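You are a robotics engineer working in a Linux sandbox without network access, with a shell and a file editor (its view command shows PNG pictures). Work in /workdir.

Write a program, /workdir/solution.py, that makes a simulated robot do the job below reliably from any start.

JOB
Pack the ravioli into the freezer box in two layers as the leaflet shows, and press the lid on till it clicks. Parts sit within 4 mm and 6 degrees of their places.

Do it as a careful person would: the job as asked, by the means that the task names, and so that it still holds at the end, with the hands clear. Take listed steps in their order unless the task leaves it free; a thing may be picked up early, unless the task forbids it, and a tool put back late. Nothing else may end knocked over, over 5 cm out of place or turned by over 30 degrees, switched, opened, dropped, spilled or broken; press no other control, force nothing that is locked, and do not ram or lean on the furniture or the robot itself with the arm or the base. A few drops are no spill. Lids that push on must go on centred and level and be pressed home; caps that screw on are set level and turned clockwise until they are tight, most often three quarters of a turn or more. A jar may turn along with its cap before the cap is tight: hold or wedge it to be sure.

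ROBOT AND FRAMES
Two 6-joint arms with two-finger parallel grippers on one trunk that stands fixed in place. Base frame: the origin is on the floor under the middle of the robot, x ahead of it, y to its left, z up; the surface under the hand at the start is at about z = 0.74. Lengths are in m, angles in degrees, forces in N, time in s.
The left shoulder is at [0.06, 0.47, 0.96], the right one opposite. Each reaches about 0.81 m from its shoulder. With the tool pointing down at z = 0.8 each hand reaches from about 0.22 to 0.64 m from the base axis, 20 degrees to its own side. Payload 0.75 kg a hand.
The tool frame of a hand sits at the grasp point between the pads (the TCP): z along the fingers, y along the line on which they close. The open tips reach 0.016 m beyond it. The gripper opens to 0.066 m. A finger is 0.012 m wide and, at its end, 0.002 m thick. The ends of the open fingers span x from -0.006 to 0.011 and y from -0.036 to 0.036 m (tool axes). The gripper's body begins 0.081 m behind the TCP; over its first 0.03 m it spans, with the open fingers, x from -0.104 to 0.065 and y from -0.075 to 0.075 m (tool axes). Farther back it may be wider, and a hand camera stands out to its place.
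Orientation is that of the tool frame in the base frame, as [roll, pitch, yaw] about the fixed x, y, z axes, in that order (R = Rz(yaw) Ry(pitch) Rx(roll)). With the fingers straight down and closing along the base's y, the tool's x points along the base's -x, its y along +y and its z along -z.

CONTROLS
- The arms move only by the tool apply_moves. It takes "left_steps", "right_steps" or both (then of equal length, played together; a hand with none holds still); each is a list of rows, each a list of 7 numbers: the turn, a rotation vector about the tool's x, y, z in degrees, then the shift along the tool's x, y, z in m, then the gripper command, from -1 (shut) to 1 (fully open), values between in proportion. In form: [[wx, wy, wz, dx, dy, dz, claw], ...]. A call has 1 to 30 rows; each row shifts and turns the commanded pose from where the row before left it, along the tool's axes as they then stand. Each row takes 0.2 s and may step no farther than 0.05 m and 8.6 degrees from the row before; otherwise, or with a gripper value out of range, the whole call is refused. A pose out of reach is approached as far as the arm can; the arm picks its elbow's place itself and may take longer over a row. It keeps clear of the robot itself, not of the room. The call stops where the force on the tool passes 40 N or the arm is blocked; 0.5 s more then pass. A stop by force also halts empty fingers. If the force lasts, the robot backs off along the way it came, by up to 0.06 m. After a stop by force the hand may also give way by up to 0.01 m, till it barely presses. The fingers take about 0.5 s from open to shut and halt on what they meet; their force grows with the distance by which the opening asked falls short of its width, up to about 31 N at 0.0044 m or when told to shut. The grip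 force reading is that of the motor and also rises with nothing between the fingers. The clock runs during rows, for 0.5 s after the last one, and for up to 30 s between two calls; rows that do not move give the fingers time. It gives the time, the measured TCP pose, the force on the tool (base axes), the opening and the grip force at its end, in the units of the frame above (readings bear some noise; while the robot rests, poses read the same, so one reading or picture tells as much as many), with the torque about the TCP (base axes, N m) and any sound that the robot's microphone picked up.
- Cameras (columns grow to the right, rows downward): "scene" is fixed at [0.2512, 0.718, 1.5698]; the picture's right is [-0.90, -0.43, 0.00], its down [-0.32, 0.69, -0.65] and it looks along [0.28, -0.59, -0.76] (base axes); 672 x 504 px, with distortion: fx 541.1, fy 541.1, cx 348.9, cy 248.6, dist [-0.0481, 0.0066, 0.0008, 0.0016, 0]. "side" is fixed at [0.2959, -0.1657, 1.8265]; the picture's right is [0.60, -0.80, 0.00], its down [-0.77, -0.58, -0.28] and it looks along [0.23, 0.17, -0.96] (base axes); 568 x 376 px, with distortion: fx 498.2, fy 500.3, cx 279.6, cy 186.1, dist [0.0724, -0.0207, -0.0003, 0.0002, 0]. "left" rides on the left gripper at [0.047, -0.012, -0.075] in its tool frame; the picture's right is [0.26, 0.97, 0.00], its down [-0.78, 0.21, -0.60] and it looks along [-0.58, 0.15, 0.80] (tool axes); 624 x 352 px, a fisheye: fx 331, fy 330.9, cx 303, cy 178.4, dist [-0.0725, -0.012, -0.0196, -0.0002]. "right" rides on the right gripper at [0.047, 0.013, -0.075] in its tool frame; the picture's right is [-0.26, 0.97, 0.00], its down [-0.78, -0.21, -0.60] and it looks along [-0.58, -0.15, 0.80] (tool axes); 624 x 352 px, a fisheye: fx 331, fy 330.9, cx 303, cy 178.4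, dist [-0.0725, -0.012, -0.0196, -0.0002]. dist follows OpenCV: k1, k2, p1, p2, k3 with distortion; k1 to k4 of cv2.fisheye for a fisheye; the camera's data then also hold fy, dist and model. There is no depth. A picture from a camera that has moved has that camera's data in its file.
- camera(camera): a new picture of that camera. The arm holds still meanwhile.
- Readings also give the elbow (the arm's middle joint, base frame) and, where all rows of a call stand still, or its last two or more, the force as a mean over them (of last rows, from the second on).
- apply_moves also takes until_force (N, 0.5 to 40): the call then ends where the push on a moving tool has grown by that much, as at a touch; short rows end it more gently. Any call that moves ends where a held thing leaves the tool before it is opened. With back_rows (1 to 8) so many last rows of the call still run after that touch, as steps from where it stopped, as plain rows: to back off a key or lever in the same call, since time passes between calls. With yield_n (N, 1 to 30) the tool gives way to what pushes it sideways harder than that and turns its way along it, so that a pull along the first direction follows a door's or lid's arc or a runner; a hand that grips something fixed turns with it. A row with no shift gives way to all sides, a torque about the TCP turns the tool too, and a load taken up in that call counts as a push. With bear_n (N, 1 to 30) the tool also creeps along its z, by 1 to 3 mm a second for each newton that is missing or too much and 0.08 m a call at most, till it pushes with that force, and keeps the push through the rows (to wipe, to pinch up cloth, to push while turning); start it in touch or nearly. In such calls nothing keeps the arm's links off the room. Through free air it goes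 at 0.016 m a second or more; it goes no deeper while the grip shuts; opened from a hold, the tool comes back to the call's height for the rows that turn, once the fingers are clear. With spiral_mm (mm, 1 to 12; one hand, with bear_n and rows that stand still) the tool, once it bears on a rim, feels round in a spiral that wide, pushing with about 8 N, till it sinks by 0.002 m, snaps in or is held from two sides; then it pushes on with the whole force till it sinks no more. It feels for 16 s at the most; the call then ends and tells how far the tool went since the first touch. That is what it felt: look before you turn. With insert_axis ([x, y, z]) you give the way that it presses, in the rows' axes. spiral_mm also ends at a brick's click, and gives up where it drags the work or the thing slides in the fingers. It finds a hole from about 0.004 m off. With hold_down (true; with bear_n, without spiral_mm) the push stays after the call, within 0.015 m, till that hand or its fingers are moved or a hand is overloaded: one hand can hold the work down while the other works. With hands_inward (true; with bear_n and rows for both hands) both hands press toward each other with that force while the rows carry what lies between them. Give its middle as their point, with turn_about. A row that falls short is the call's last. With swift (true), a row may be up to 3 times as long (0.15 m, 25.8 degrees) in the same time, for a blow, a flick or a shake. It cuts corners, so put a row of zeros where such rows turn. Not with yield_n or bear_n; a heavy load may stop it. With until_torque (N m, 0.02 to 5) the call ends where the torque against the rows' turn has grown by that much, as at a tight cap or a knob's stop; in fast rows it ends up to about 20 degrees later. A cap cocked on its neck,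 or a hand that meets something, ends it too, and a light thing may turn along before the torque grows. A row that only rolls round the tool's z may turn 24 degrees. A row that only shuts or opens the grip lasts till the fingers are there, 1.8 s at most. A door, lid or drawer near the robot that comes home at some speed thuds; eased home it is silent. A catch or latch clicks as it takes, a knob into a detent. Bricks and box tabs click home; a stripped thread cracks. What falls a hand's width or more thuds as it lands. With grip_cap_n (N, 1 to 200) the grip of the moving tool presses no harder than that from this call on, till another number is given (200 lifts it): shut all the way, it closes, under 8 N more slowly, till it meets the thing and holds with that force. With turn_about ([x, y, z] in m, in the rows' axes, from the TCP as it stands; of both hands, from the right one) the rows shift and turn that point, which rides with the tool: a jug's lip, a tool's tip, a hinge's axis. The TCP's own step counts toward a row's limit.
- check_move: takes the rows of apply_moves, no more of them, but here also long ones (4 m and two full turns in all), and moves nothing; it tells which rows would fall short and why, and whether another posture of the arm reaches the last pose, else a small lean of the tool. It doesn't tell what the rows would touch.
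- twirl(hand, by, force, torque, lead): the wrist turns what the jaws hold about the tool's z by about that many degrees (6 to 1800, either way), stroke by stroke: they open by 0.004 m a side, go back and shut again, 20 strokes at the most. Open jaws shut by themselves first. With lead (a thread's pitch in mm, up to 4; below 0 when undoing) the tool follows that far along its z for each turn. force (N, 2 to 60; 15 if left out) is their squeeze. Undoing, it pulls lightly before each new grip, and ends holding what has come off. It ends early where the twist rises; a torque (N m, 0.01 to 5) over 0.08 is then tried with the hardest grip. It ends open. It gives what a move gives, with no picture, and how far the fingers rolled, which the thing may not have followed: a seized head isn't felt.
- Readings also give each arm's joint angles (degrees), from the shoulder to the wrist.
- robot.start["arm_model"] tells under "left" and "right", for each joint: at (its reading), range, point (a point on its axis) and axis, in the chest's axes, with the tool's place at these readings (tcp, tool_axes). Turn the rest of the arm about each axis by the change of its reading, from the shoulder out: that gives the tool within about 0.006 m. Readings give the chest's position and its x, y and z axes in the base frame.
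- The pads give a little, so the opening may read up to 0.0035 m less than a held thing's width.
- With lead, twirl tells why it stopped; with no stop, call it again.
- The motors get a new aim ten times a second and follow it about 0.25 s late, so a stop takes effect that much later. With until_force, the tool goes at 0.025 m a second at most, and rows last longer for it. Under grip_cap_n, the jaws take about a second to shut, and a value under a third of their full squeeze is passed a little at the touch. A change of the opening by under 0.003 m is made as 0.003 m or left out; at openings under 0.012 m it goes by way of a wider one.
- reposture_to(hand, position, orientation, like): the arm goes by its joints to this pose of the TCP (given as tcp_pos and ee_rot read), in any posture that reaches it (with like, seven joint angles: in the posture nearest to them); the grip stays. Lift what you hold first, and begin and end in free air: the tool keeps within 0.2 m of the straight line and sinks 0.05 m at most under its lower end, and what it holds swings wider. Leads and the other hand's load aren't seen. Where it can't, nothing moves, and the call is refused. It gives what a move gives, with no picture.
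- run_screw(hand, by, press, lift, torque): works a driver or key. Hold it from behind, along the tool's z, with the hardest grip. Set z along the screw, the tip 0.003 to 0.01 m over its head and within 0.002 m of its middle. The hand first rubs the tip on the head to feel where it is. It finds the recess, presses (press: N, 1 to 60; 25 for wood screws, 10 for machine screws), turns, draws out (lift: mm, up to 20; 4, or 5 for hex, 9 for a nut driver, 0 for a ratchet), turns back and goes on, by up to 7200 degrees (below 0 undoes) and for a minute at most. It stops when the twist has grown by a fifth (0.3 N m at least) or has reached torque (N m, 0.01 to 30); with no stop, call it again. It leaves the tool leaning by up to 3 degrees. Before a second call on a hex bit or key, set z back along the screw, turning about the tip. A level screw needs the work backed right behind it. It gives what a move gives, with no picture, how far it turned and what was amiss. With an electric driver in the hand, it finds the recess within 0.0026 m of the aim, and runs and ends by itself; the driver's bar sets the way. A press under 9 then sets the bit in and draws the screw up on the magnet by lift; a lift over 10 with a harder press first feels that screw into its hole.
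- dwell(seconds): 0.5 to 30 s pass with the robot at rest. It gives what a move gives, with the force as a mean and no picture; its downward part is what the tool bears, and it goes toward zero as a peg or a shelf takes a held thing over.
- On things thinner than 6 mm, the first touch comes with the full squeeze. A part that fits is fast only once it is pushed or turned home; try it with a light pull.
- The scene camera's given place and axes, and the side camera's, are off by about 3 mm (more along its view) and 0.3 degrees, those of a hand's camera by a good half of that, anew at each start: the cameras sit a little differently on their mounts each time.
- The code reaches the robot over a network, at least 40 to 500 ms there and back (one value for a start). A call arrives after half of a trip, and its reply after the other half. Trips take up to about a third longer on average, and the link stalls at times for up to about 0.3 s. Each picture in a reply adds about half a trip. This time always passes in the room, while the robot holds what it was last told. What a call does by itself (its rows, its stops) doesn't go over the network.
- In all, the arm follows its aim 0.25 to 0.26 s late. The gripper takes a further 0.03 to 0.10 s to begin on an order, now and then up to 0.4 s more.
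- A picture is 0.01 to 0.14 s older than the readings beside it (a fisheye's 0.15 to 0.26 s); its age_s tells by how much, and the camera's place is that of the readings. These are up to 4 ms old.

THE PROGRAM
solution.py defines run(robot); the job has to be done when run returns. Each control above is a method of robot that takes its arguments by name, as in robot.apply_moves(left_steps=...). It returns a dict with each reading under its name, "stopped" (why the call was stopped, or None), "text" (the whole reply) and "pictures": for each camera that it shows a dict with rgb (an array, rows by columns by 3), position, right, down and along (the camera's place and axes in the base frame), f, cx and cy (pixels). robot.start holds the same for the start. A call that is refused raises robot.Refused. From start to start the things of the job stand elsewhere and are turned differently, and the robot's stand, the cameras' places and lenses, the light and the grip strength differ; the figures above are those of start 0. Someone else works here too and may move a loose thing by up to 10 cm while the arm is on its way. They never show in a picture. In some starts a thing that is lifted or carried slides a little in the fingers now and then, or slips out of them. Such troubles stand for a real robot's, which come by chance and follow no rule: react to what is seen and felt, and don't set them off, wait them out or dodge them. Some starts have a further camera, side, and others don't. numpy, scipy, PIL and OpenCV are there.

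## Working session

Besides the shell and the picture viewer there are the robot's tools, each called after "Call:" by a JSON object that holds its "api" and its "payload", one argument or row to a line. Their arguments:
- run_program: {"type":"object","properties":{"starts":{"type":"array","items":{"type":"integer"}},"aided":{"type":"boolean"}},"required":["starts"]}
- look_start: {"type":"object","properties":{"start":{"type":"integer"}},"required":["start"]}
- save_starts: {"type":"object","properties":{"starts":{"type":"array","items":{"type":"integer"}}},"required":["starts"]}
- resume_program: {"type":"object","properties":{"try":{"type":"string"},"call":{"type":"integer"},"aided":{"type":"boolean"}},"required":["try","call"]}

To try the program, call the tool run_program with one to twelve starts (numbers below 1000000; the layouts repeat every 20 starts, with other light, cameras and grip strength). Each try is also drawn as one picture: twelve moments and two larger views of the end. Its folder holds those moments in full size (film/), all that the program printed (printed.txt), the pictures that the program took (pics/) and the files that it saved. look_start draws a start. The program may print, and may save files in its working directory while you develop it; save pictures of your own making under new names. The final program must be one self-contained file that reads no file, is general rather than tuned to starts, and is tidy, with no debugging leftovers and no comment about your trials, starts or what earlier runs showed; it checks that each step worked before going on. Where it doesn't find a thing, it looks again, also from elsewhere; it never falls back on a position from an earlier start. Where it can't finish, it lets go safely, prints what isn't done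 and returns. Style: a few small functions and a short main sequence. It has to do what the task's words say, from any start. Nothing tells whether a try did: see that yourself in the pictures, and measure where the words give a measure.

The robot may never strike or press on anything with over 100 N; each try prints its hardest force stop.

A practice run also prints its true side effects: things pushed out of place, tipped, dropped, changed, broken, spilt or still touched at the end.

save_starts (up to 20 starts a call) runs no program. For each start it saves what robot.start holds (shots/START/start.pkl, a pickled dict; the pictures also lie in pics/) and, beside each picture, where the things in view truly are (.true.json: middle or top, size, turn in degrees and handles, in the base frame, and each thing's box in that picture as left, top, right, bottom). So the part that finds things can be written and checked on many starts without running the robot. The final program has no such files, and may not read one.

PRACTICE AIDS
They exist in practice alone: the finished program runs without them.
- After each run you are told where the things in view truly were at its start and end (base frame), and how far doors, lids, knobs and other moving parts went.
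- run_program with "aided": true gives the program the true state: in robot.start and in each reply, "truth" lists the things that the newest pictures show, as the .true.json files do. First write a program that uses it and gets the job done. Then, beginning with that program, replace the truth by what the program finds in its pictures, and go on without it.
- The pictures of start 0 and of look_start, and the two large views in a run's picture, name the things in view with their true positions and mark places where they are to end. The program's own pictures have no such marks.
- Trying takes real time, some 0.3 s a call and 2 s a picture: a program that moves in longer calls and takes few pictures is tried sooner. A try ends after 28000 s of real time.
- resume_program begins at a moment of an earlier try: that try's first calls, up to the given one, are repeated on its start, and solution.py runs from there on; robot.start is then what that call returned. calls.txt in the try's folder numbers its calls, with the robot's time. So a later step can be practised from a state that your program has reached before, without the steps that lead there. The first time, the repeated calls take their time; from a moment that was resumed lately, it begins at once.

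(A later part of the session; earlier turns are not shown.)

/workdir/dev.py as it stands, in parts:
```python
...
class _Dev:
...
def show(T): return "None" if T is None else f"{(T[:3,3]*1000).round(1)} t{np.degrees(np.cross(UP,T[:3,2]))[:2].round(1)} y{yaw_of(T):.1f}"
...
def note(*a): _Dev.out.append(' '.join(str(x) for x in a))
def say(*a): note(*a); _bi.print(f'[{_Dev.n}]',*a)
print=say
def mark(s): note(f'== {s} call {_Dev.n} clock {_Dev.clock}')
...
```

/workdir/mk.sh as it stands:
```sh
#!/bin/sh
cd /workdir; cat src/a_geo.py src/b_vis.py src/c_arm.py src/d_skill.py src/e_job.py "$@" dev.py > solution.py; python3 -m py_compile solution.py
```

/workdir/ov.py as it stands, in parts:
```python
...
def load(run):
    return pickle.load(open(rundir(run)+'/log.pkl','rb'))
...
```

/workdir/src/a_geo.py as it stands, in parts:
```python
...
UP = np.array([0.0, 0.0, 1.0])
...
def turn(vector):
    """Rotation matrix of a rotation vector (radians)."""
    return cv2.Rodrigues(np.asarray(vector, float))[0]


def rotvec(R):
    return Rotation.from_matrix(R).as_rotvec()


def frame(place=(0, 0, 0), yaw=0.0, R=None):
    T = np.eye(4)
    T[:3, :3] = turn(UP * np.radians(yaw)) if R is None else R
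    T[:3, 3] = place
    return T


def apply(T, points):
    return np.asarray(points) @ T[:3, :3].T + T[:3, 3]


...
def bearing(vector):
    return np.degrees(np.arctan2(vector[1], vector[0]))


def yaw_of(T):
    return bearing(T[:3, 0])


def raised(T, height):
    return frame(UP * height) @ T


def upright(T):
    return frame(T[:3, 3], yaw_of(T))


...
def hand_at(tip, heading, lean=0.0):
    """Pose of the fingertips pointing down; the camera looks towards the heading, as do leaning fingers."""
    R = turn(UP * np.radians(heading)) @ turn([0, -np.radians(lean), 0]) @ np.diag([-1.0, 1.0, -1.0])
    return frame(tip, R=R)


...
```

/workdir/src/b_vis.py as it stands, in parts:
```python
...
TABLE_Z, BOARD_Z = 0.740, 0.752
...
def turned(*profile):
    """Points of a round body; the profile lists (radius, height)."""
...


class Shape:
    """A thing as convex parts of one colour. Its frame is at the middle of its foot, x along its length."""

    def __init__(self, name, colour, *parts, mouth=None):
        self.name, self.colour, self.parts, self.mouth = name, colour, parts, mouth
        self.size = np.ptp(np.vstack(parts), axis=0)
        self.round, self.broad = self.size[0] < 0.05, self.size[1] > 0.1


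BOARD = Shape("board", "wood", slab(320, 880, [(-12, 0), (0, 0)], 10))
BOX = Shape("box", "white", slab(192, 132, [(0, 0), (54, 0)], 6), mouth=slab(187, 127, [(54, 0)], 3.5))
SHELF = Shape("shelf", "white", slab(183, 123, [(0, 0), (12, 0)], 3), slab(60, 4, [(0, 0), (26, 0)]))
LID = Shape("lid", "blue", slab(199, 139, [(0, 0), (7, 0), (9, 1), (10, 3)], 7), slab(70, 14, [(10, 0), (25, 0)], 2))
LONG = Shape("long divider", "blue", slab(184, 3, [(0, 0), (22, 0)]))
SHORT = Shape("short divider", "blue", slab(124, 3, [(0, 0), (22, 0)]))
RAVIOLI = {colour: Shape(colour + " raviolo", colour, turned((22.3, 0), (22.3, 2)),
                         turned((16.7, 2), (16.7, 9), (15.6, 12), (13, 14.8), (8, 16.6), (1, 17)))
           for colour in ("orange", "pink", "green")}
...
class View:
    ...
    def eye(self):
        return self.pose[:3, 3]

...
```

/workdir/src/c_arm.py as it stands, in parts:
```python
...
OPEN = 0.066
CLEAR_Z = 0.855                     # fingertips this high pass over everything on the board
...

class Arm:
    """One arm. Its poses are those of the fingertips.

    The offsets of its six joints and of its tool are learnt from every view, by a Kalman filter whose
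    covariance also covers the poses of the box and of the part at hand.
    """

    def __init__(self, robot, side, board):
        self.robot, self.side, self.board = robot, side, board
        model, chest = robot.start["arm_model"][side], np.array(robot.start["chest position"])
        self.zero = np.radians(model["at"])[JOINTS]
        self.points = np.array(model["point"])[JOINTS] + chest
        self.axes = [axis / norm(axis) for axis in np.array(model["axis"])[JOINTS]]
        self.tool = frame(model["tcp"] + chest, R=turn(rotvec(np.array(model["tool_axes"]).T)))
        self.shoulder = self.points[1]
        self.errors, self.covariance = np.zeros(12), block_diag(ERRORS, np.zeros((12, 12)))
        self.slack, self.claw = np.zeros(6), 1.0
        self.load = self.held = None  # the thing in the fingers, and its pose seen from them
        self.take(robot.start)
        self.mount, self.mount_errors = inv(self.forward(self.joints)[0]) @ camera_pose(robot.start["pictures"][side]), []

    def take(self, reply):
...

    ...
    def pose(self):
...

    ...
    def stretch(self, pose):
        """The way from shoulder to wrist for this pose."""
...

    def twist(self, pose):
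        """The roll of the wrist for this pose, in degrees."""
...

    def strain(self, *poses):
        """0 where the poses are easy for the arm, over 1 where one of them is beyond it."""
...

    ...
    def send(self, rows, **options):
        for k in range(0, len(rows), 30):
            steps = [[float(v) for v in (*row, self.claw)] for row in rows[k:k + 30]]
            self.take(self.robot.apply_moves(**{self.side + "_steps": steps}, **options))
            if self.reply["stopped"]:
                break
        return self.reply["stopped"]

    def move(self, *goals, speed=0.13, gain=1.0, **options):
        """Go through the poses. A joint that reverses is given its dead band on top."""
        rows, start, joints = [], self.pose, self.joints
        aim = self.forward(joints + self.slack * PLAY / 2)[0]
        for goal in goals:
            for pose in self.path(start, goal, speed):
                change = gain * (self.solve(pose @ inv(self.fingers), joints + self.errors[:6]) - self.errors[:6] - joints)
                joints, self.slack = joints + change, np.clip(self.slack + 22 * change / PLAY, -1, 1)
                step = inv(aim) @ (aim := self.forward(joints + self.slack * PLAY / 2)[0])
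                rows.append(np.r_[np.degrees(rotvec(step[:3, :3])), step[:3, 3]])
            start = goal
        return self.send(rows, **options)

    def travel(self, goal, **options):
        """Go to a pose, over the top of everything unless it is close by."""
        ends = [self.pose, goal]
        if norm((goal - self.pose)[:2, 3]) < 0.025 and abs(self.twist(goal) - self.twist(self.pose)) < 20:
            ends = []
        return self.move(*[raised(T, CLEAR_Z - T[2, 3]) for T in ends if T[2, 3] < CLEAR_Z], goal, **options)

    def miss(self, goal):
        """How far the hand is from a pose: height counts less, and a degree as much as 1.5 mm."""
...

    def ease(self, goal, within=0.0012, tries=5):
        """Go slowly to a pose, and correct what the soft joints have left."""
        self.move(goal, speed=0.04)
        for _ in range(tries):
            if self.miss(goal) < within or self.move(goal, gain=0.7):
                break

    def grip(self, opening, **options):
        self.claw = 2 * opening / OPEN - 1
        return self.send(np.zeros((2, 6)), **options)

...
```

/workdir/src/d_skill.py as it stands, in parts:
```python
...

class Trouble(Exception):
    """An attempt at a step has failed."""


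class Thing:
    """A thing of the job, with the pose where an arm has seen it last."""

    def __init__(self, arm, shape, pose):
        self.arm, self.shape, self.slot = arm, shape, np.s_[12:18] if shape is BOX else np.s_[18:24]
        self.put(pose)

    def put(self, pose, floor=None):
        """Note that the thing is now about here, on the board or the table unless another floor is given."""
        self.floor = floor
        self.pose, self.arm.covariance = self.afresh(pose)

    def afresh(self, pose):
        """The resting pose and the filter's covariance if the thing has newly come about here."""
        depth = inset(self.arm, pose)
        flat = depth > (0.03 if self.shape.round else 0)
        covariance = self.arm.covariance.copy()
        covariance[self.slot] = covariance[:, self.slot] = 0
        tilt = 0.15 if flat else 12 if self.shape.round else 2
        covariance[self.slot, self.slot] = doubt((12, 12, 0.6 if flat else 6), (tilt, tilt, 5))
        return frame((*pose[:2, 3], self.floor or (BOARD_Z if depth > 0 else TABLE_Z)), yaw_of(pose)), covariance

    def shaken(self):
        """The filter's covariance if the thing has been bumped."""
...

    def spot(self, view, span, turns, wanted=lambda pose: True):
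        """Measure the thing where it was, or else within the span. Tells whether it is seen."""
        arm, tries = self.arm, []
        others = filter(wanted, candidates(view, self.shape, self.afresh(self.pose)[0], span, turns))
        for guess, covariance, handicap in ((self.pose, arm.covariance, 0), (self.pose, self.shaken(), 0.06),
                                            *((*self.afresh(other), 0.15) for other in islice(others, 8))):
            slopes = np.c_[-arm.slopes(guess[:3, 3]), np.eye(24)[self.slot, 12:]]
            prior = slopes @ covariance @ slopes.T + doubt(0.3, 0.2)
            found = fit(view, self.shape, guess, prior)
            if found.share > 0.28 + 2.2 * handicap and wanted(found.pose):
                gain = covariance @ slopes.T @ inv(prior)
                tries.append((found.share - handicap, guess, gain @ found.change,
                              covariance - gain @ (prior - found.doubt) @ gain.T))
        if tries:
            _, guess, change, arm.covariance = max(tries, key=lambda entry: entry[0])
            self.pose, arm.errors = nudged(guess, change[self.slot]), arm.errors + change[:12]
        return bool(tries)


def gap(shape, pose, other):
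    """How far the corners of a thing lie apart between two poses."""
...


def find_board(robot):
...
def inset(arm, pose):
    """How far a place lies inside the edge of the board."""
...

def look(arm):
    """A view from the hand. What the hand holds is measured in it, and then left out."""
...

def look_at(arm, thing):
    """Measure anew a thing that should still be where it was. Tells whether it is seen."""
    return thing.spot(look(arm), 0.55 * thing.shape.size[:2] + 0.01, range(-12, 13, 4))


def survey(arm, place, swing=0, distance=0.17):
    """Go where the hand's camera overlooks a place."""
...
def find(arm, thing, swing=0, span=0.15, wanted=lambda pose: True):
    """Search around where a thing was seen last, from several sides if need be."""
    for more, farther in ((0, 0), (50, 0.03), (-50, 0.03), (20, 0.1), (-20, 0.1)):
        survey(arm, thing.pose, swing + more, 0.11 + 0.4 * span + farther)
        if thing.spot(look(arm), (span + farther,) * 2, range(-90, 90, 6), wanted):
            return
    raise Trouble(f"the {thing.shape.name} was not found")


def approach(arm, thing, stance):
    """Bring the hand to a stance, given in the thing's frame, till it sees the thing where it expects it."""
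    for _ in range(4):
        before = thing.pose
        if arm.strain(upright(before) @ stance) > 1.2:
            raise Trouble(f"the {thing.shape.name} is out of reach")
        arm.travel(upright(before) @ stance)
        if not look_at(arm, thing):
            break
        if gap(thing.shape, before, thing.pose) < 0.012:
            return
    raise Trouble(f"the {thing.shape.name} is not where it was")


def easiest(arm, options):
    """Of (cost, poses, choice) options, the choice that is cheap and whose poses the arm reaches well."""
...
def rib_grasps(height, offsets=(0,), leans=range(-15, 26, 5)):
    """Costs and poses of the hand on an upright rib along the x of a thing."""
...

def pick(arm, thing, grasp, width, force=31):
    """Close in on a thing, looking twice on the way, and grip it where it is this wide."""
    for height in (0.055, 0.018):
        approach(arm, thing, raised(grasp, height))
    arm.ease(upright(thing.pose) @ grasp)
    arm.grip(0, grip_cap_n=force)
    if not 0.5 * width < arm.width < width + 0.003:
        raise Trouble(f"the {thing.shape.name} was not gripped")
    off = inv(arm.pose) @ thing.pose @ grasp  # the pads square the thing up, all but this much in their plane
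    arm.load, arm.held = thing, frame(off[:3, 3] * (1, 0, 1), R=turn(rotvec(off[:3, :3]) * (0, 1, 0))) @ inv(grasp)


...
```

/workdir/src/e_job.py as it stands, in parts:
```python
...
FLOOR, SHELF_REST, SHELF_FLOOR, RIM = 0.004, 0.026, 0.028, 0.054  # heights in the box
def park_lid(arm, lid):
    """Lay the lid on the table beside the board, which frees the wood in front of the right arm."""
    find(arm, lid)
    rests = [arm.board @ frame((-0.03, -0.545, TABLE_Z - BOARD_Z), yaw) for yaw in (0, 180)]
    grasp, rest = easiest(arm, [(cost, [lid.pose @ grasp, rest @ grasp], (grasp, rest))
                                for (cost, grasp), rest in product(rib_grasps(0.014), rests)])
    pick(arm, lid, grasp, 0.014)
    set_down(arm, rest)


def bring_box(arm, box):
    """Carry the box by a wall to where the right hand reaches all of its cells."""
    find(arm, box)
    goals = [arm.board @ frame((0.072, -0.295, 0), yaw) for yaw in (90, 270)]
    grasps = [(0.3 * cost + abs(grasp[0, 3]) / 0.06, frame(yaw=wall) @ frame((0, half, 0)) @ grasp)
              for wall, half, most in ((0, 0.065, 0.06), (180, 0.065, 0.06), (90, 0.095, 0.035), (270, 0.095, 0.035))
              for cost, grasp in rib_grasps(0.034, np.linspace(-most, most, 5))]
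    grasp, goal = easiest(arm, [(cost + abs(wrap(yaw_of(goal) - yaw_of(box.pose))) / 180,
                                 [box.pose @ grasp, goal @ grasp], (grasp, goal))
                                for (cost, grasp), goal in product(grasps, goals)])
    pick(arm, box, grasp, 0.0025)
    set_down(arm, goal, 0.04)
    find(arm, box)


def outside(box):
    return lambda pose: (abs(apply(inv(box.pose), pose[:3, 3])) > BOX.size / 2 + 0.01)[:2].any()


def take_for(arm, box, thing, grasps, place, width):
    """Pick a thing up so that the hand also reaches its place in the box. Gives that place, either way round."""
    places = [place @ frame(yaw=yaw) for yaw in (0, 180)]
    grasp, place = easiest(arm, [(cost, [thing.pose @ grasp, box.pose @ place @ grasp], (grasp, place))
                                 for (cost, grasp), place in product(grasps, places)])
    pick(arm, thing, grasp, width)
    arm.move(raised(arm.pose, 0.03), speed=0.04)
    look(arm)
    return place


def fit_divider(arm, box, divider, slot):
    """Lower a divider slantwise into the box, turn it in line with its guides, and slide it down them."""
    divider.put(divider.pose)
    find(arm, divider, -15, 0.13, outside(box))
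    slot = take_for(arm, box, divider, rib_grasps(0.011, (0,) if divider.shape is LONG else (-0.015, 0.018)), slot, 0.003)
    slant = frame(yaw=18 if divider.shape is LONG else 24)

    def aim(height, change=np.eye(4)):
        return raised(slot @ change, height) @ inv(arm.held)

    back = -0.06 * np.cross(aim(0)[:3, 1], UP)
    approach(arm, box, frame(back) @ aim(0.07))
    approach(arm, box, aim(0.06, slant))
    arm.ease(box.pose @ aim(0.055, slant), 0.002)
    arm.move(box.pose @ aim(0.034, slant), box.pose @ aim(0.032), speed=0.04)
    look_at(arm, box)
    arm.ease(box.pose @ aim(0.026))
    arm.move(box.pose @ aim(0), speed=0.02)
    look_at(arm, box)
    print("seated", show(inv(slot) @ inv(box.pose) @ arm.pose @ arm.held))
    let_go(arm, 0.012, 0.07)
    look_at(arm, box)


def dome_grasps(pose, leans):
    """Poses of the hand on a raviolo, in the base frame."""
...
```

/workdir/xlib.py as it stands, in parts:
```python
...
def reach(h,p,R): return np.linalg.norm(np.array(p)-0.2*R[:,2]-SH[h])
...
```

View /workdir/v/a.png

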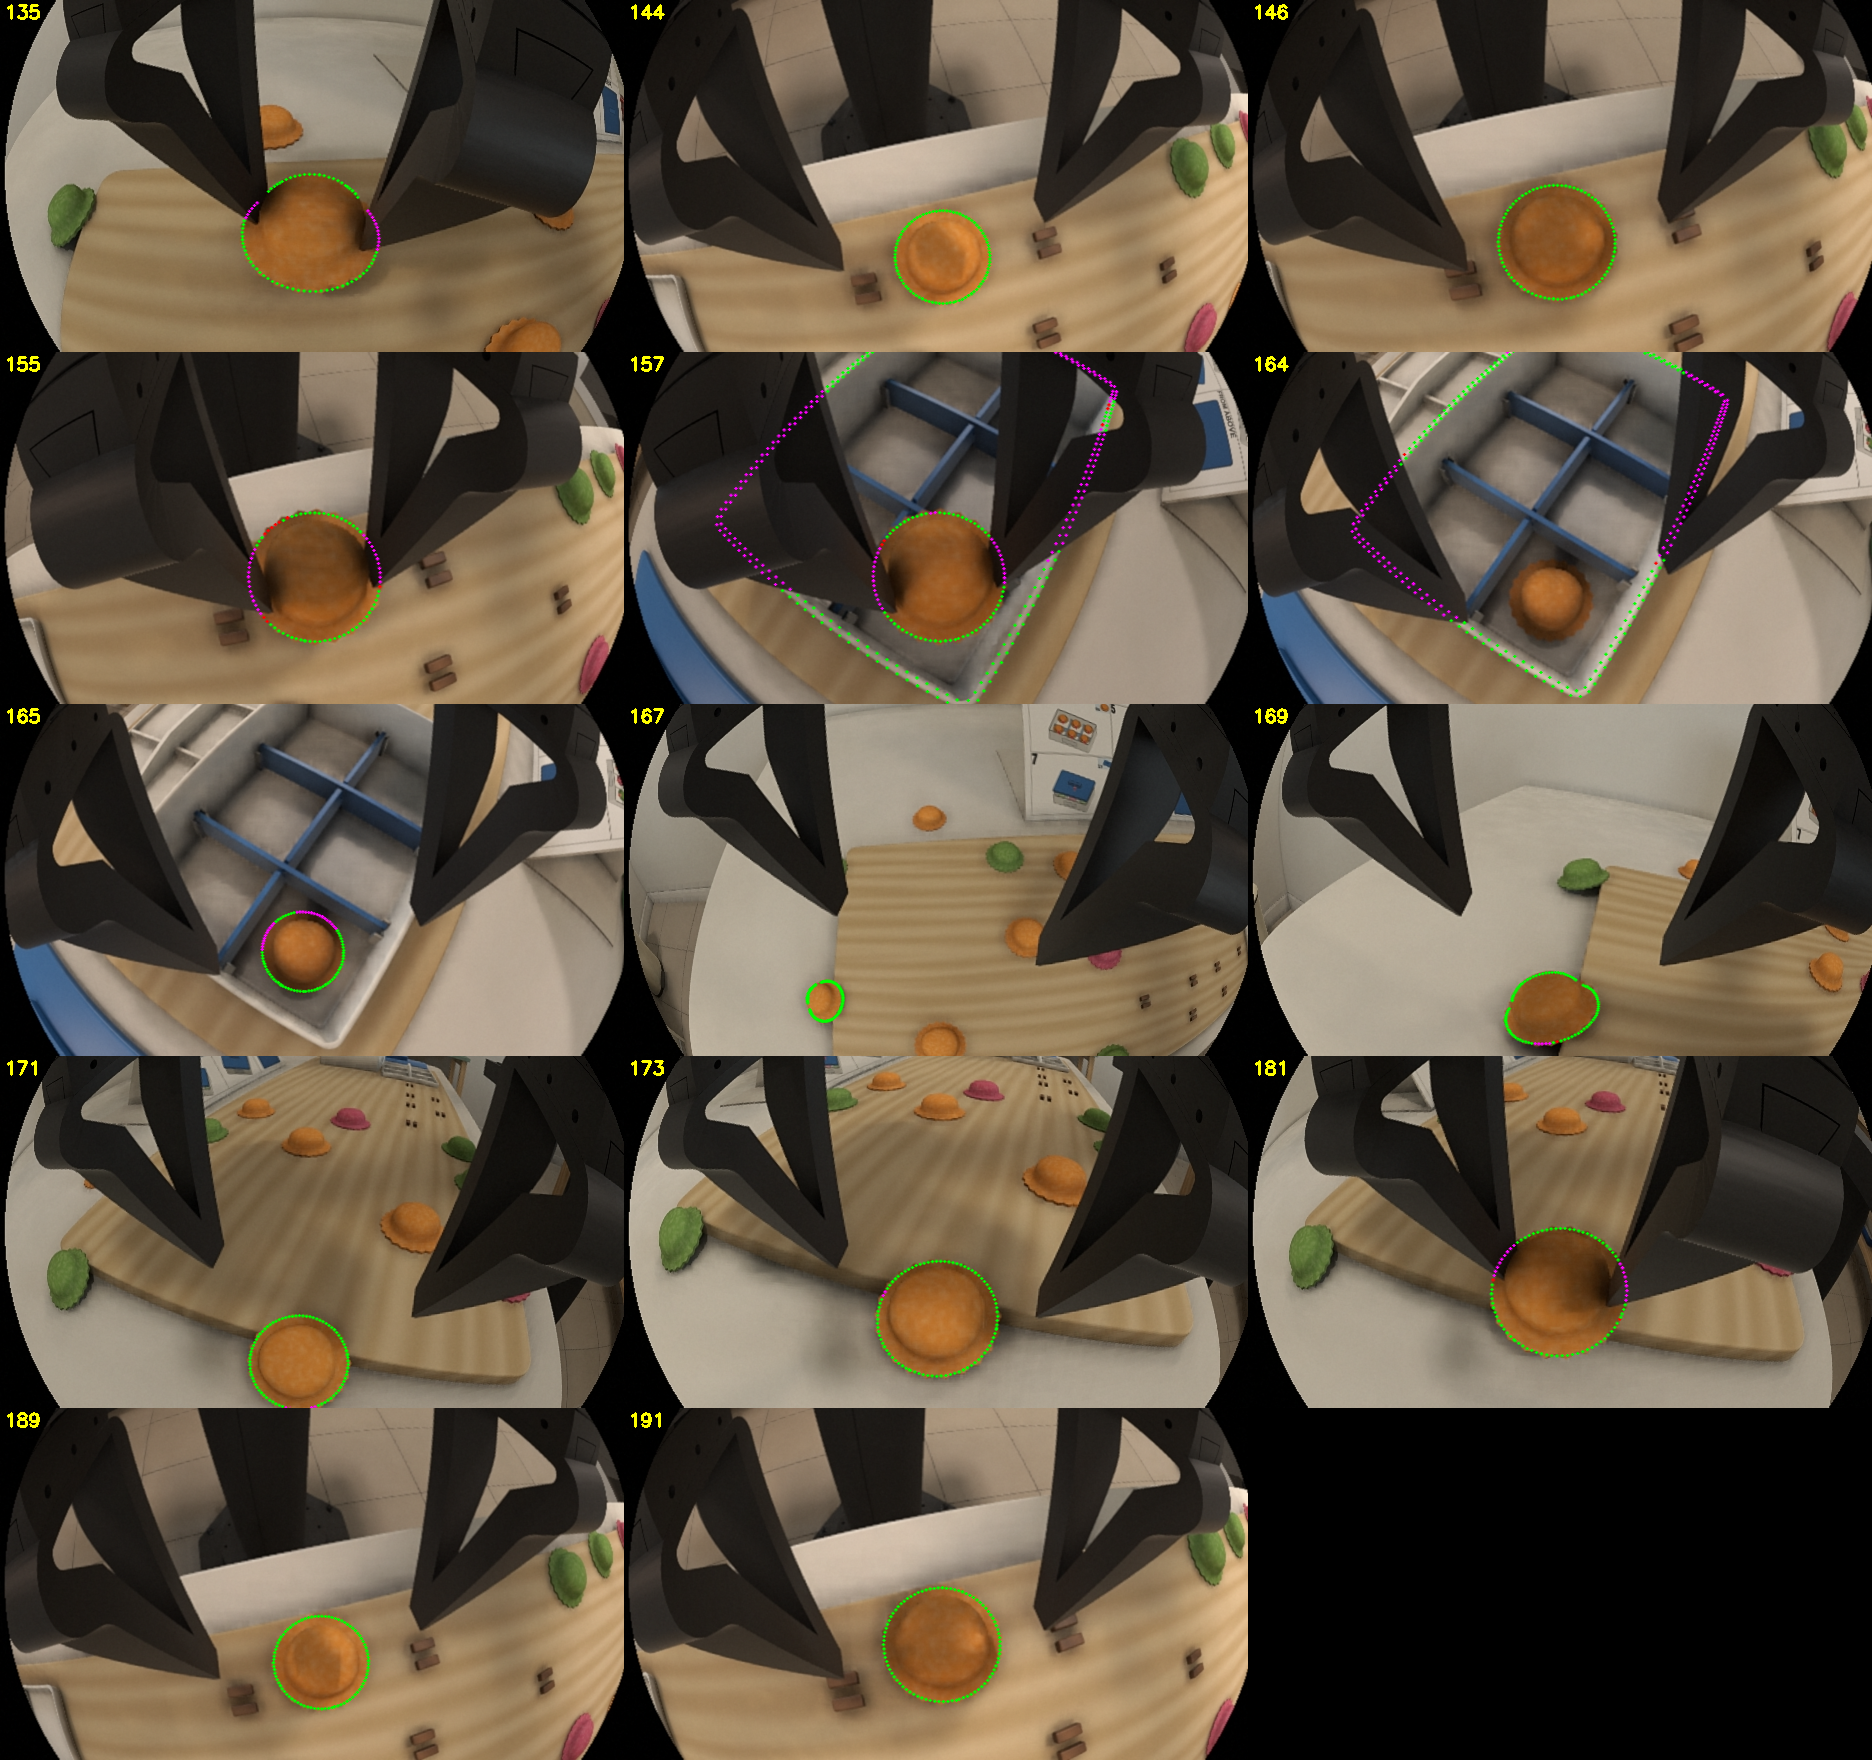

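```bash
cd /workdir && cp -r src old/src2 && python3 - <<'EOF'
import re
p='src/c_arm.py'; s=open(p).read()
s=s.replace('''class Arm:
    """One arm.''','''class Trouble(Exception):
    """An attempt at a step has failed."""


class Arm:
    """One arm.''')
s=s.replace('''        self.load = self.held = None  # the thing in the fingers, and its pose seen from them
''','''        self.load = self.held = None  # the thing in the fingers, and its pose seen from them
''')
s=s.replace('''            self.take(self.robot.apply_moves(**{self.side + "_steps": steps}, **options))
            if self.reply["stopped"]:
                break
        return self.reply["stopped"]
''','''            self.take(self.robot.apply_moves(**{self.side + "_steps": steps}, **options))
            if self.load and self.width < 0.4 * self.load.shape.hold:
                raise Trouble(f"the {self.unload().shape.name} slipped out of the fingers")
            if self.reply["stopped"] and not options:
                raise Trouble(f"the {self.side} arm was stopped: {self.reply['stopped']}")

    def unload(self):
        thing, self.load = self.load, None
        thing.put(self.pose @ self.held)
        return thing
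''')
s=s.replace('''        return self.send(rows, **options)

    def travel(self, goal, **options):''','''        self.send(rows, **options)

    def travel(self, goal):''')
s=s.replace('''        return self.move(*[raised(T, CLEAR_Z - T[2, 3]) for T in ends if T[2, 3] < CLEAR_Z], goal, **options)''','''        self.move(*[raised(T, CLEAR_Z - T[2, 3]) for T in ends if T[2, 3] < CLEAR_Z], goal)''')
s=s.replace('''            if self.miss(goal) < within or self.move(goal, gain=0.7):
                break
''','''            if self.miss(goal) > within:
                self.move(goal, gain=0.7)
''')
s=s.replace('''        self.claw = 2 * opening / OPEN - 1
        return self.send(np.zeros((2, 6)), **options)''','''        self.claw = 2 * opening / OPEN - 1 if opening < OPEN - 0.005 else 1
        self.send(np.zeros((2, 6)), **options)''')
open(p,'w').write(s)

p='src/b_vis.py'; s=open(p).read()
s=s.replace('''    """A thing as convex parts of one colour. Its frame is at the middle of its foot, x along its length."""

    def __init__(self, name, colour, *parts, mouth=None):
        self.name, self.colour, self.parts, self.mouth = name, colour, parts, mouth
''','''    """A thing as convex parts of one colour, and how thick it is where the fingers hold it.

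    Its frame is at the middle of its foot, with x along its length.
    """

    def __init__(self, name, colour, hold, *parts, mouth=None):
        self.name, self.colour, self.hold, self.parts, self.mouth = name, colour, hold / 1000, parts, mouth
''')
s=s.replace('"wood", slab','"wood", 0, slab').replace('"box", "white", ','"box", "white", 2.5, ').replace('"shelf", "white", ','"shelf", "white", 4, ').replace('"lid", "blue", ','"lid", "blue", 14, ').replace('divider", "blue", ','divider", "blue", 3, ').replace('colour, turned((22.3','colour, 33, turned((22.3')
open(p,'w').write(s)

p='src/d_skill.py'; s=open(p).read()
s=s.replace('''class Trouble(Exception):
    """An attempt at a step has failed."""


''','')
s=s[:s.index('class Thing:')]+'''class Thing:
    """A thing of the job, with the pose where an arm has seen it last."""

    def __init__(self, arm, shape, pose, floor=None):
        self.arm, self.shape, self.slot = arm, shape, np.s_[12:18] if shape is BOX else np.s_[18:24]
        self.put(pose, floor)

    def put(self, pose, floor=None):
        """Note that the thing is now about here, on the board or the table unless another floor is given."""
        self.floor, self.seen = floor, False
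        self.pose, self.arm.covariance = self.afresh(pose)

'''+s[s.index('    def afresh'):]
s=s.replace('''        arm, tries = self.arm, []
''','''        arm, tries, unsure = self.arm, [], 0 if self.seen else 0.12
''')
s=s.replace('''((self.pose, arm.covariance, 0), (self.pose, self.shaken(), 0.06),''','''((self.pose, arm.covariance, unsure), (self.pose, self.shaken(), unsure + 0.06),''')
s=s.replace('''arm.errors + change[:12]
        return''','''arm.errors + change[:12]
            self.seen = True
        return''')
s=s.replace('''def look_at(arm, thing):
    """Measure anew a thing that should still be where it was. Tells whether it is seen."""
    return thing.spot(look(arm), 0.55 * thing.shape.size[:2] + 0.01, range(-12, 13, 4))
''','''def look_at(arm, *things):
    """Measure anew things that should still be where they were."""
    view = look(arm)
    for thing in things:
        if not thing.spot(view, 0.55 * thing.shape.size[:2] + 0.01, range(-12, 13, 4)):
            raise Trouble(f"the {thing.shape.name} is not where it was")
''')
s=s.replace('''    """Search around where a thing was seen last, from several sides if need be."""
''','''    """Search around where a thing was seen last, from several sides if need be."""
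    thing.put(thing.pose, thing.floor)
''')
s=s.replace('''        if not look_at(arm, thing):
            break
        if gap(thing.shape, before, thing.pose) < 0.012:
            return
    raise Trouble(f"the {thing.shape.name} is not where it was")''','''        look_at(arm, thing)
        if gap(thing.shape, before, thing.pose) < 0.012:
            return
    raise Trouble(f"the {thing.shape.name} could not be located")''')
s=s[:s.index('def pick(')]+'''def pick(arm, thing, grasp):
    """Close in on a thing, looking twice on the way, and grip it: a raviolo gently, and inside its flange."""
    hold, (room, force) = thing.shape.hold, (0.007, 3) if thing.shape.round else (0.018, 31)
    approach(arm, thing, raised(grasp, 0.055))
    arm.grip(hold + room if thing.shape.round else OPEN)
    approach(arm, thing, raised(grasp, 0.018))
    arm.ease(upright(thing.pose) @ grasp, 0.0015, 3)
    arm.grip(0, grip_cap_n=force)
    if not 0.5 * hold < arm.width < hold + 0.002:
        raise Trouble(f"the {thing.shape.name} was not gripped")
    off = inv(arm.pose) @ thing.pose @ grasp  # the pads square the thing up, all but this much in their plane
    arm.load, arm.held = thing, frame(off[:3, 3] * (1, 0, 1), R=turn(rotvec(off[:3, :3]) * (0, 1, 0))) @ inv(grasp)


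def lift(arm):
    arm.move(raised(arm.pose, 0.03), speed=0.04)
    look(arm)


def let_go(arm, room=0.02, rise=0.06):
    """Open by this much, draw the fingers up, and open them fully."""
    if arm.load:
        arm.unload()
    arm.grip(arm.width + room)
    arm.move(raised(arm.pose, rise), speed=0.06)
    arm.grip(OPEN)


def set_down(arm, pose, height=None):
    """Carry the held thing to a free place, high up or at this height."""
    goal = pose @ inv(arm.held)
    if height is None:
        arm.travel(raised(goal, 0.02))
    else:
        arm.move(raised(arm.pose, height), raised(goal, height), speed=0.07)
    arm.move(goal, speed=0.04)
    let_go(arm)


'''
open(p,'w').write(s)

p='src/e_job.py'; s=open(p).read()
s=s.replace('pick(arm, lid, grasp, 0.014)','pick(arm, lid, grasp)').replace('pick(arm, box, grasp, 0.0025)','pick(arm, box, grasp)')
s=s[:s.index('def outside(box)')]+'''def outside(box):
    return lambda pose: (abs(apply(inv(box.pose), pose[:3, 3])) > BOX.size / 2 + 0.01)[:2].any()


def take_for(arm, box, thing, grasps, place):
    """Have a thing in hand so that the hand also reaches its place in the box. Gives that place, either way round."""
    places = [place @ frame(yaw=yaw) for yaw in (0, 180)]
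    if not arm.load:
        pick(arm, thing, easiest(arm, [(cost, [thing.pose @ grasp, box.pose @ place @ grasp], grasp)
                                       for (cost, grasp), place in product(grasps, places)]))
        lift(arm)
    return easiest(arm, [(0, [box.pose @ place @ inv(arm.held)], place) for place in places])


def misfit(box, place, pose):
    """How far a pose is off a place in the box: sideways, in height, and in degrees."""
    off = inv(box.pose @ place) @ pose
    print("misfit", show(off))
    return norm(off[:2, 3]), abs(off[2, 3]), np.degrees(norm(rotvec(off[:3, :3])))


def draw_closer(arm, divider):
    """Take a short divider by its near end and slide it along its stand."""
    grasps = rib_grasps(0.013, (-0.05,), range(20, 41, 5))
    grasp = easiest(arm, [(cost, [divider.pose @ grasp], grasp) for cost, grasp in grasps])
    pick(arm, divider, grasp)
    arm.move(frame(0.042 * np.sign(grasp[0, 3]) * divider.pose[:3, 0]) @ arm.pose, speed=0.02)
    let_go(arm)
    look_at(arm, divider)


def fit_divider(arm, box, divider, slot):
    """Lower a divider slantwise into the box, turn it in line with its guides, and slide it down them."""
    grasps = rib_grasps(0.011, (0,) if divider.shape is LONG else (-0.015, 0.018))
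    if not arm.load:
        find(arm, divider, -15, 0.13, outside(box))
        if min(arm.strain(divider.pose @ grasp) for _, grasp in grasps) > 1:
            draw_closer(arm, divider)
    slot = take_for(arm, box, divider, grasps, slot)
    slant = frame(yaw=18 if divider.shape is LONG else 24)

    def aim(height, change=np.eye(4)):
        return raised(slot @ change, height) @ inv(arm.held)

    back = -0.06 * np.cross(aim(0)[:3, 1], UP)
    approach(arm, box, frame(back) @ aim(0.07))
    approach(arm, box, aim(0.06, slant))
    arm.ease(box.pose @ aim(0.055, slant), 0.002)
    arm.move(box.pose @ aim(0.034, slant), box.pose @ aim(0.032), speed=0.04)
    look_at(arm, box)
    arm.ease(box.pose @ aim(0.026))
    arm.move(box.pose @ aim(0), speed=0.02)
    look_at(arm, box)
    misfit(box, slot, arm.pose @ arm.held)
    let_go(arm, 0.012, 0.07)
    divider.put(divider.pose, BOARD_Z + FLOOR)
    look_at(arm, box, divider)
    misfit(box, slot, divider.pose)


def dome_grasps(pose, leans, headings=range(0, 360, 10)):
    """Poses of the hand on a raviolo, in the base frame."""
    return [hand_at(pose[:3, 3] + UP * 0.0058, heading, lean) for heading, lean in product(headings, leans)]


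def release_pose(arm, place, heading, lean):
    """Cost and pose of the hand that has the lowest edge of the held raviolo at the height of a place."""
    hand = hand_at((0, 0, 0), heading, lean)
    tilt = norm((hand @ arm.held)[:2, 2])
    return 6 * tilt, frame(place - (hand @ arm.held)[:3, 3] + UP * 0.023 * tilt) @ hand


def overlook(arm):
    """Park the left hand over its half of the board."""
    area = arm.board @ frame((0.03, 0.31, 0))
    survey(arm, area, 0, 0.23)
    return area


def ferry(arm, shape, relay):
    """Bring a raviolo from the left half of the board to the place that both hands reach."""
    def cost(grasp):  # at the board's edge, both fingers should be equally far from it
        depths = np.clip([inset(arm, grasp @ frame((0, side, 0))) for side in (-0.035, 0.035)], -0.02, 0.02)
        return abs(depths[0] - depths[1]) / 0.01 + abs(grasp[2, 0] + 0.3) / 0.3 + abs(arm.twist(grasp)) / 90

    if not arm.load:
        area = arm.board @ frame((0.03, 0.31, 0))
        raviolo = Thing(arm, shape, area)
        find(arm, raviolo, 0, 0.3, lambda pose: (abs(apply(inv(area), pose[:3, 3]))[:2] < (0.3, 0.4)).all())
        place = raviolo.pose[:3, 3]
        approach(arm, raviolo, inv(upright(raviolo.pose)) @ hand_at(place + UP * 0.08, bearing(place - arm.shoulder), 30) @ frame((0.02, 0, 0)))
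        grasp = easiest(arm, [(cost(grasp), [grasp], grasp) for grasp in dome_grasps(raviolo.pose, range(0, 31, 5))])
        pick(arm, raviolo, inv(upright(raviolo.pose)) @ grasp)
        lift(arm)
    options = [release_pose(arm, relay + UP * 0.001, bearing(relay - arm.shoulder) + swing, lean)
               for swing, lean in product((-15, 0, 15), range(0, 36, 3))]
    goal = easiest(arm, [(cost, [goal], goal) for cost, goal in options])
    arm.travel(raised(goal, 0.02))
    arm.move(goal, speed=0.04)
    let_go(arm, 0.015, 0.04)
    overlook(arm)


def cell_heading(arm, box, cell):
    """The heading, in the box's frame, at which a hand that leans back is clear of the walls."""
    inward, swings = bearing(-np.sign(cell)), range(-9, 10, 3) if cell[0] else range(-30, 31, 5)
    return easiest(arm, [(abs(swing) / 30, [box.pose @ hand_at(cell, inward + swing, -17)], inward + swing) for swing in swings])


def lay_raviolo(arm, box, raviolo, cell):
    """Put a raviolo into a cell, or set it right there."""
    heading, drop = cell_heading(arm, box, cell), 0.004 if cell[2] < SHELF_REST else 0.001

    def aim(height):
        return release_pose(arm, cell + UP * height, heading, -17)[1]

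    if not arm.load:
        headings = range(0, 360, 10) if outside(box)(raviolo.pose) else [heading + yaw_of(box.pose)]
        grasp = easiest(arm, [(0, [grasp], grasp) for grasp in dome_grasps(raviolo.pose, [-17], headings)])
        pick(arm, raviolo, inv(upright(raviolo.pose)) @ grasp)
        lift(arm)
    approach(arm, box, aim(0.062 - cell[2]))
    arm.move(box.pose @ aim(drop + 0.02), speed=0.04)
    arm.ease(box.pose @ aim(drop), tries=2)
    print("at", show(frame(-cell) @ inv(box.pose) @ arm.pose @ arm.held))
    let_go(arm, 0.005, 0.065)
    raviolo.put(raviolo.pose, BOARD_Z + cell[2])
    look_at(arm, box, raviolo)
    print("laid", show(frame(-cell) @ inv(box.pose) @ raviolo.pose))
    if norm((apply(inv(box.pose), raviolo.pose[:3, 3]) - cell)[:2]) > 0.0028:
        raise Trouble(f"the {raviolo.shape.name} is off the middle of its cell")


def from_beside(arm, box, stance):
    """Check on the box from beside a stance, since a broad thing in the hand hides it from there."""
    sides = [frame((0, side, 0.02)) @ stance for side in (-0.08, 0.08)]
    approach(arm, box, min(sides, key=lambda side: norm(arm.stretch(box.pose @ side))))


def fit_shelf(arm, box, shelf):
    """Dip a corner of the shelf into the box, nestle it into the box's corner, level it and lower it."""
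    if not arm.load:
        find(arm, shelf, 0, 0.13, outside(box))
    place = take_for(arm, box, shelf, rib_grasps(0.011), frame((0, 0, SHELF_REST)))
    corner = np.sign(apply(inv(box.pose @ place), arm.shoulder)) * (1, 1, 0)
    pivot = corner * SHELF.size / 2

    def aim(height, outward=0.0, tilt=0.0):
        tilted = frame(pivot + outward * corner, R=turn(tilt * np.cross(UP, corner) * np.radians((7, 5, 0)))) @ frame(-pivot)
        return raised(place @ tilted, height - SHELF_REST) @ inv(arm.held)

    from_beside(arm, box, aim(RIM + 0.01))
    arm.move(box.pose @ aim(RIM + 0.02, -0.003, 1), speed=0.06)
    arm.ease(box.pose @ aim(RIM + 0.005, -0.003, 1), 0.002, 3)
    look(arm)
    arm.move(box.pose @ aim(RIM - 0.009, -0.003, 1), speed=0.02)
    look(arm)
    arm.move(box.pose @ aim(RIM - 0.009, 0.005, 1), speed=0.02)
    look(arm)
    arm.move(box.pose @ aim(RIM - 0.009, 0.004), speed=0.02)
    look(arm)
    arm.move(box.pose @ aim(SHELF_REST), speed=0.02)
    look(arm)
    misfit(box, place, arm.pose @ arm.held)
    let_go(arm, 0.012, 0.06)
    look(arm)
    find(arm, box)


def close_lid(arm, box, lid):
    """Set the lid on the box and press it till it clicks."""
    if not arm.load:
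        find(arm, lid, 0, 0.13)
    place = take_for(arm, box, lid, rib_grasps(0.014, leans=(-5, 0, 5)), frame((0, 0, RIM - 0.007)))

    def aim(height):
        return raised(place, height) @ inv(arm.held)

    from_beside(arm, box, aim(0.017))
    arm.move(box.pose @ aim(0.03), speed=0.06)
    arm.ease(box.pose @ aim(0.011), 0.001)
    look(arm)
    arm.move(box.pose @ aim(-0.002), speed=0.02)
    look(arm)
    misfit(box, place, arm.pose @ arm.held)
    down = [float(v) for v in arm.pose[:3, :3].T @ -UP]
    for force in (8, 15, 22, 30):
        arm.send(np.zeros((20, 6)), bear_n=force, insert_axis=down)
        print(force, arm.reply["text"])
        misfit(box, place, arm.pose @ arm.held)
        if "click" in arm.reply["text"].lower():
            break
    let_go(arm, 0.02, 0.06)
    look(arm)
    survey(arm, box.pose)
    look(arm)


'''
open(p,'w').write(s)
EOF
cat > e.py <<'EOF'
def inbox():
    T=_Dev.truth or []; B=[t for t in T if t['name']=='freezer box']
    if not B: return
    b=frame(np.array(B[0]['centre'])-UP*0.027,B[0]['yaw'])
    for t in T:
        p=apply(inv(b),t['centre'])
        if (abs(p[:2])<(0.1,0.07)).all() and t is not B[0]: note('   INBOX',t['name'],(p*1000).round(1),'tilt',t['tilt'])
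def run(robot):
    board=find_board(robot)
    L,R=Arm(robot,'left',board),Arm(robot,'right',board)
    overlook(L)
    lid=Thing(R,LID,board@frame((0.06,-0.26,0),90)); box=Thing(R,BOX,board@frame((0.04,0,0),90))
    def retry(f,*a):
        for k in range(5):
            try:
                if k:
                    arm=a[0]
                    if arm.load: arm.move(raised(arm.pose,0.05),speed=0.05)
                    else: let_go(arm,0.005)
                    if arm is R and R.load is not box: find(R,box)
                    if f is lay_raviolo and not R.load and outside(box)(a[2].pose): find(R,a[2],wanted=outside(box))
                f(*a); mark(f.__name__); return
            except Trouble as t:
                say('TROUBLE',t)
        raise Trouble('gave up')
    retry(park_lid,R,lid)
    retry(bring_box,R,box)
    retry(fit_divider,R,box,Thing(R,LONG,R.board@frame((-0.125,0,0),90)),frame((0,0,FLOOR)))
    retry(fit_divider,R,box,Thing(R,SHORT,R.board@frame((-0.08,-0.078,0),90)),frame((-0.031,0,FLOOR),90))
    retry(fit_divider,R,box,Thing(R,SHORT,R.board@frame((-0.08,0.078,0),90)),frame((0.031,0,FLOOR),90)); inbox()
    spots=[apply(board,p) for p in((-0.125,0,0),(-0.08,-0.078,0),(-0.08,0.078,0))]
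    relay=min(spots,key=lambda p:max(norm(p-a.shoulder) for a in(L,R)))
    for x,y in product((-0.062,0,0.062),(-0.032,0.032)):
        retry(ferry,L,RAVIOLI['orange'],relay)
        retry(lay_raviolo,R,box,Thing(R,RAVIOLI['orange'],frame(relay)),np.array([x,y,FLOOR]))
    find(R,box); inbox()
    retry(fit_shelf,R,box,Thing(R,SHELF,board@frame((-0.07,-0.26,0),90))); inbox()
    for x,y in product((-0.0613,0,0.0613),(-0.0312,0.0312)):
        shape=RAVIOLI['green' if x else 'pink']
        retry(ferry,L,shape,relay)
        retry(lay_raviolo,R,box,Thing(R,shape,frame(relay)),np.array([x,y,SHELF_FLOOR]))
    find(R,box); inbox()
    retry(close_lid,R,box,lid); inbox()
EOF
./mk.sh e.py && grep -n "return r$" dev.py | head -3
```

```text
45:            return r
49:    r=_grip(s,w,**k); note(f"   grip#{_Dev.n} {s.side} {w:.4f} {k} -> w {s.width} F {s.reply[s.side+'_gripper_force']} at {showh(s.pose)}"); return r
53:    r=_move(s,*g,**k); note(f"      mv#{_Dev.n} {s.side[0]} to {showh(g[-1])} off {((s.pose-g[-1])[:3,3]*1000).round(1)} r{np.degrees(rotvec(s.pose[:3,:3]@g[-1][:3,:3].T)).round(1)} F{s.reply[s.side+'_force']} st {s.strain(g[-1]):.2f}"); return r
```

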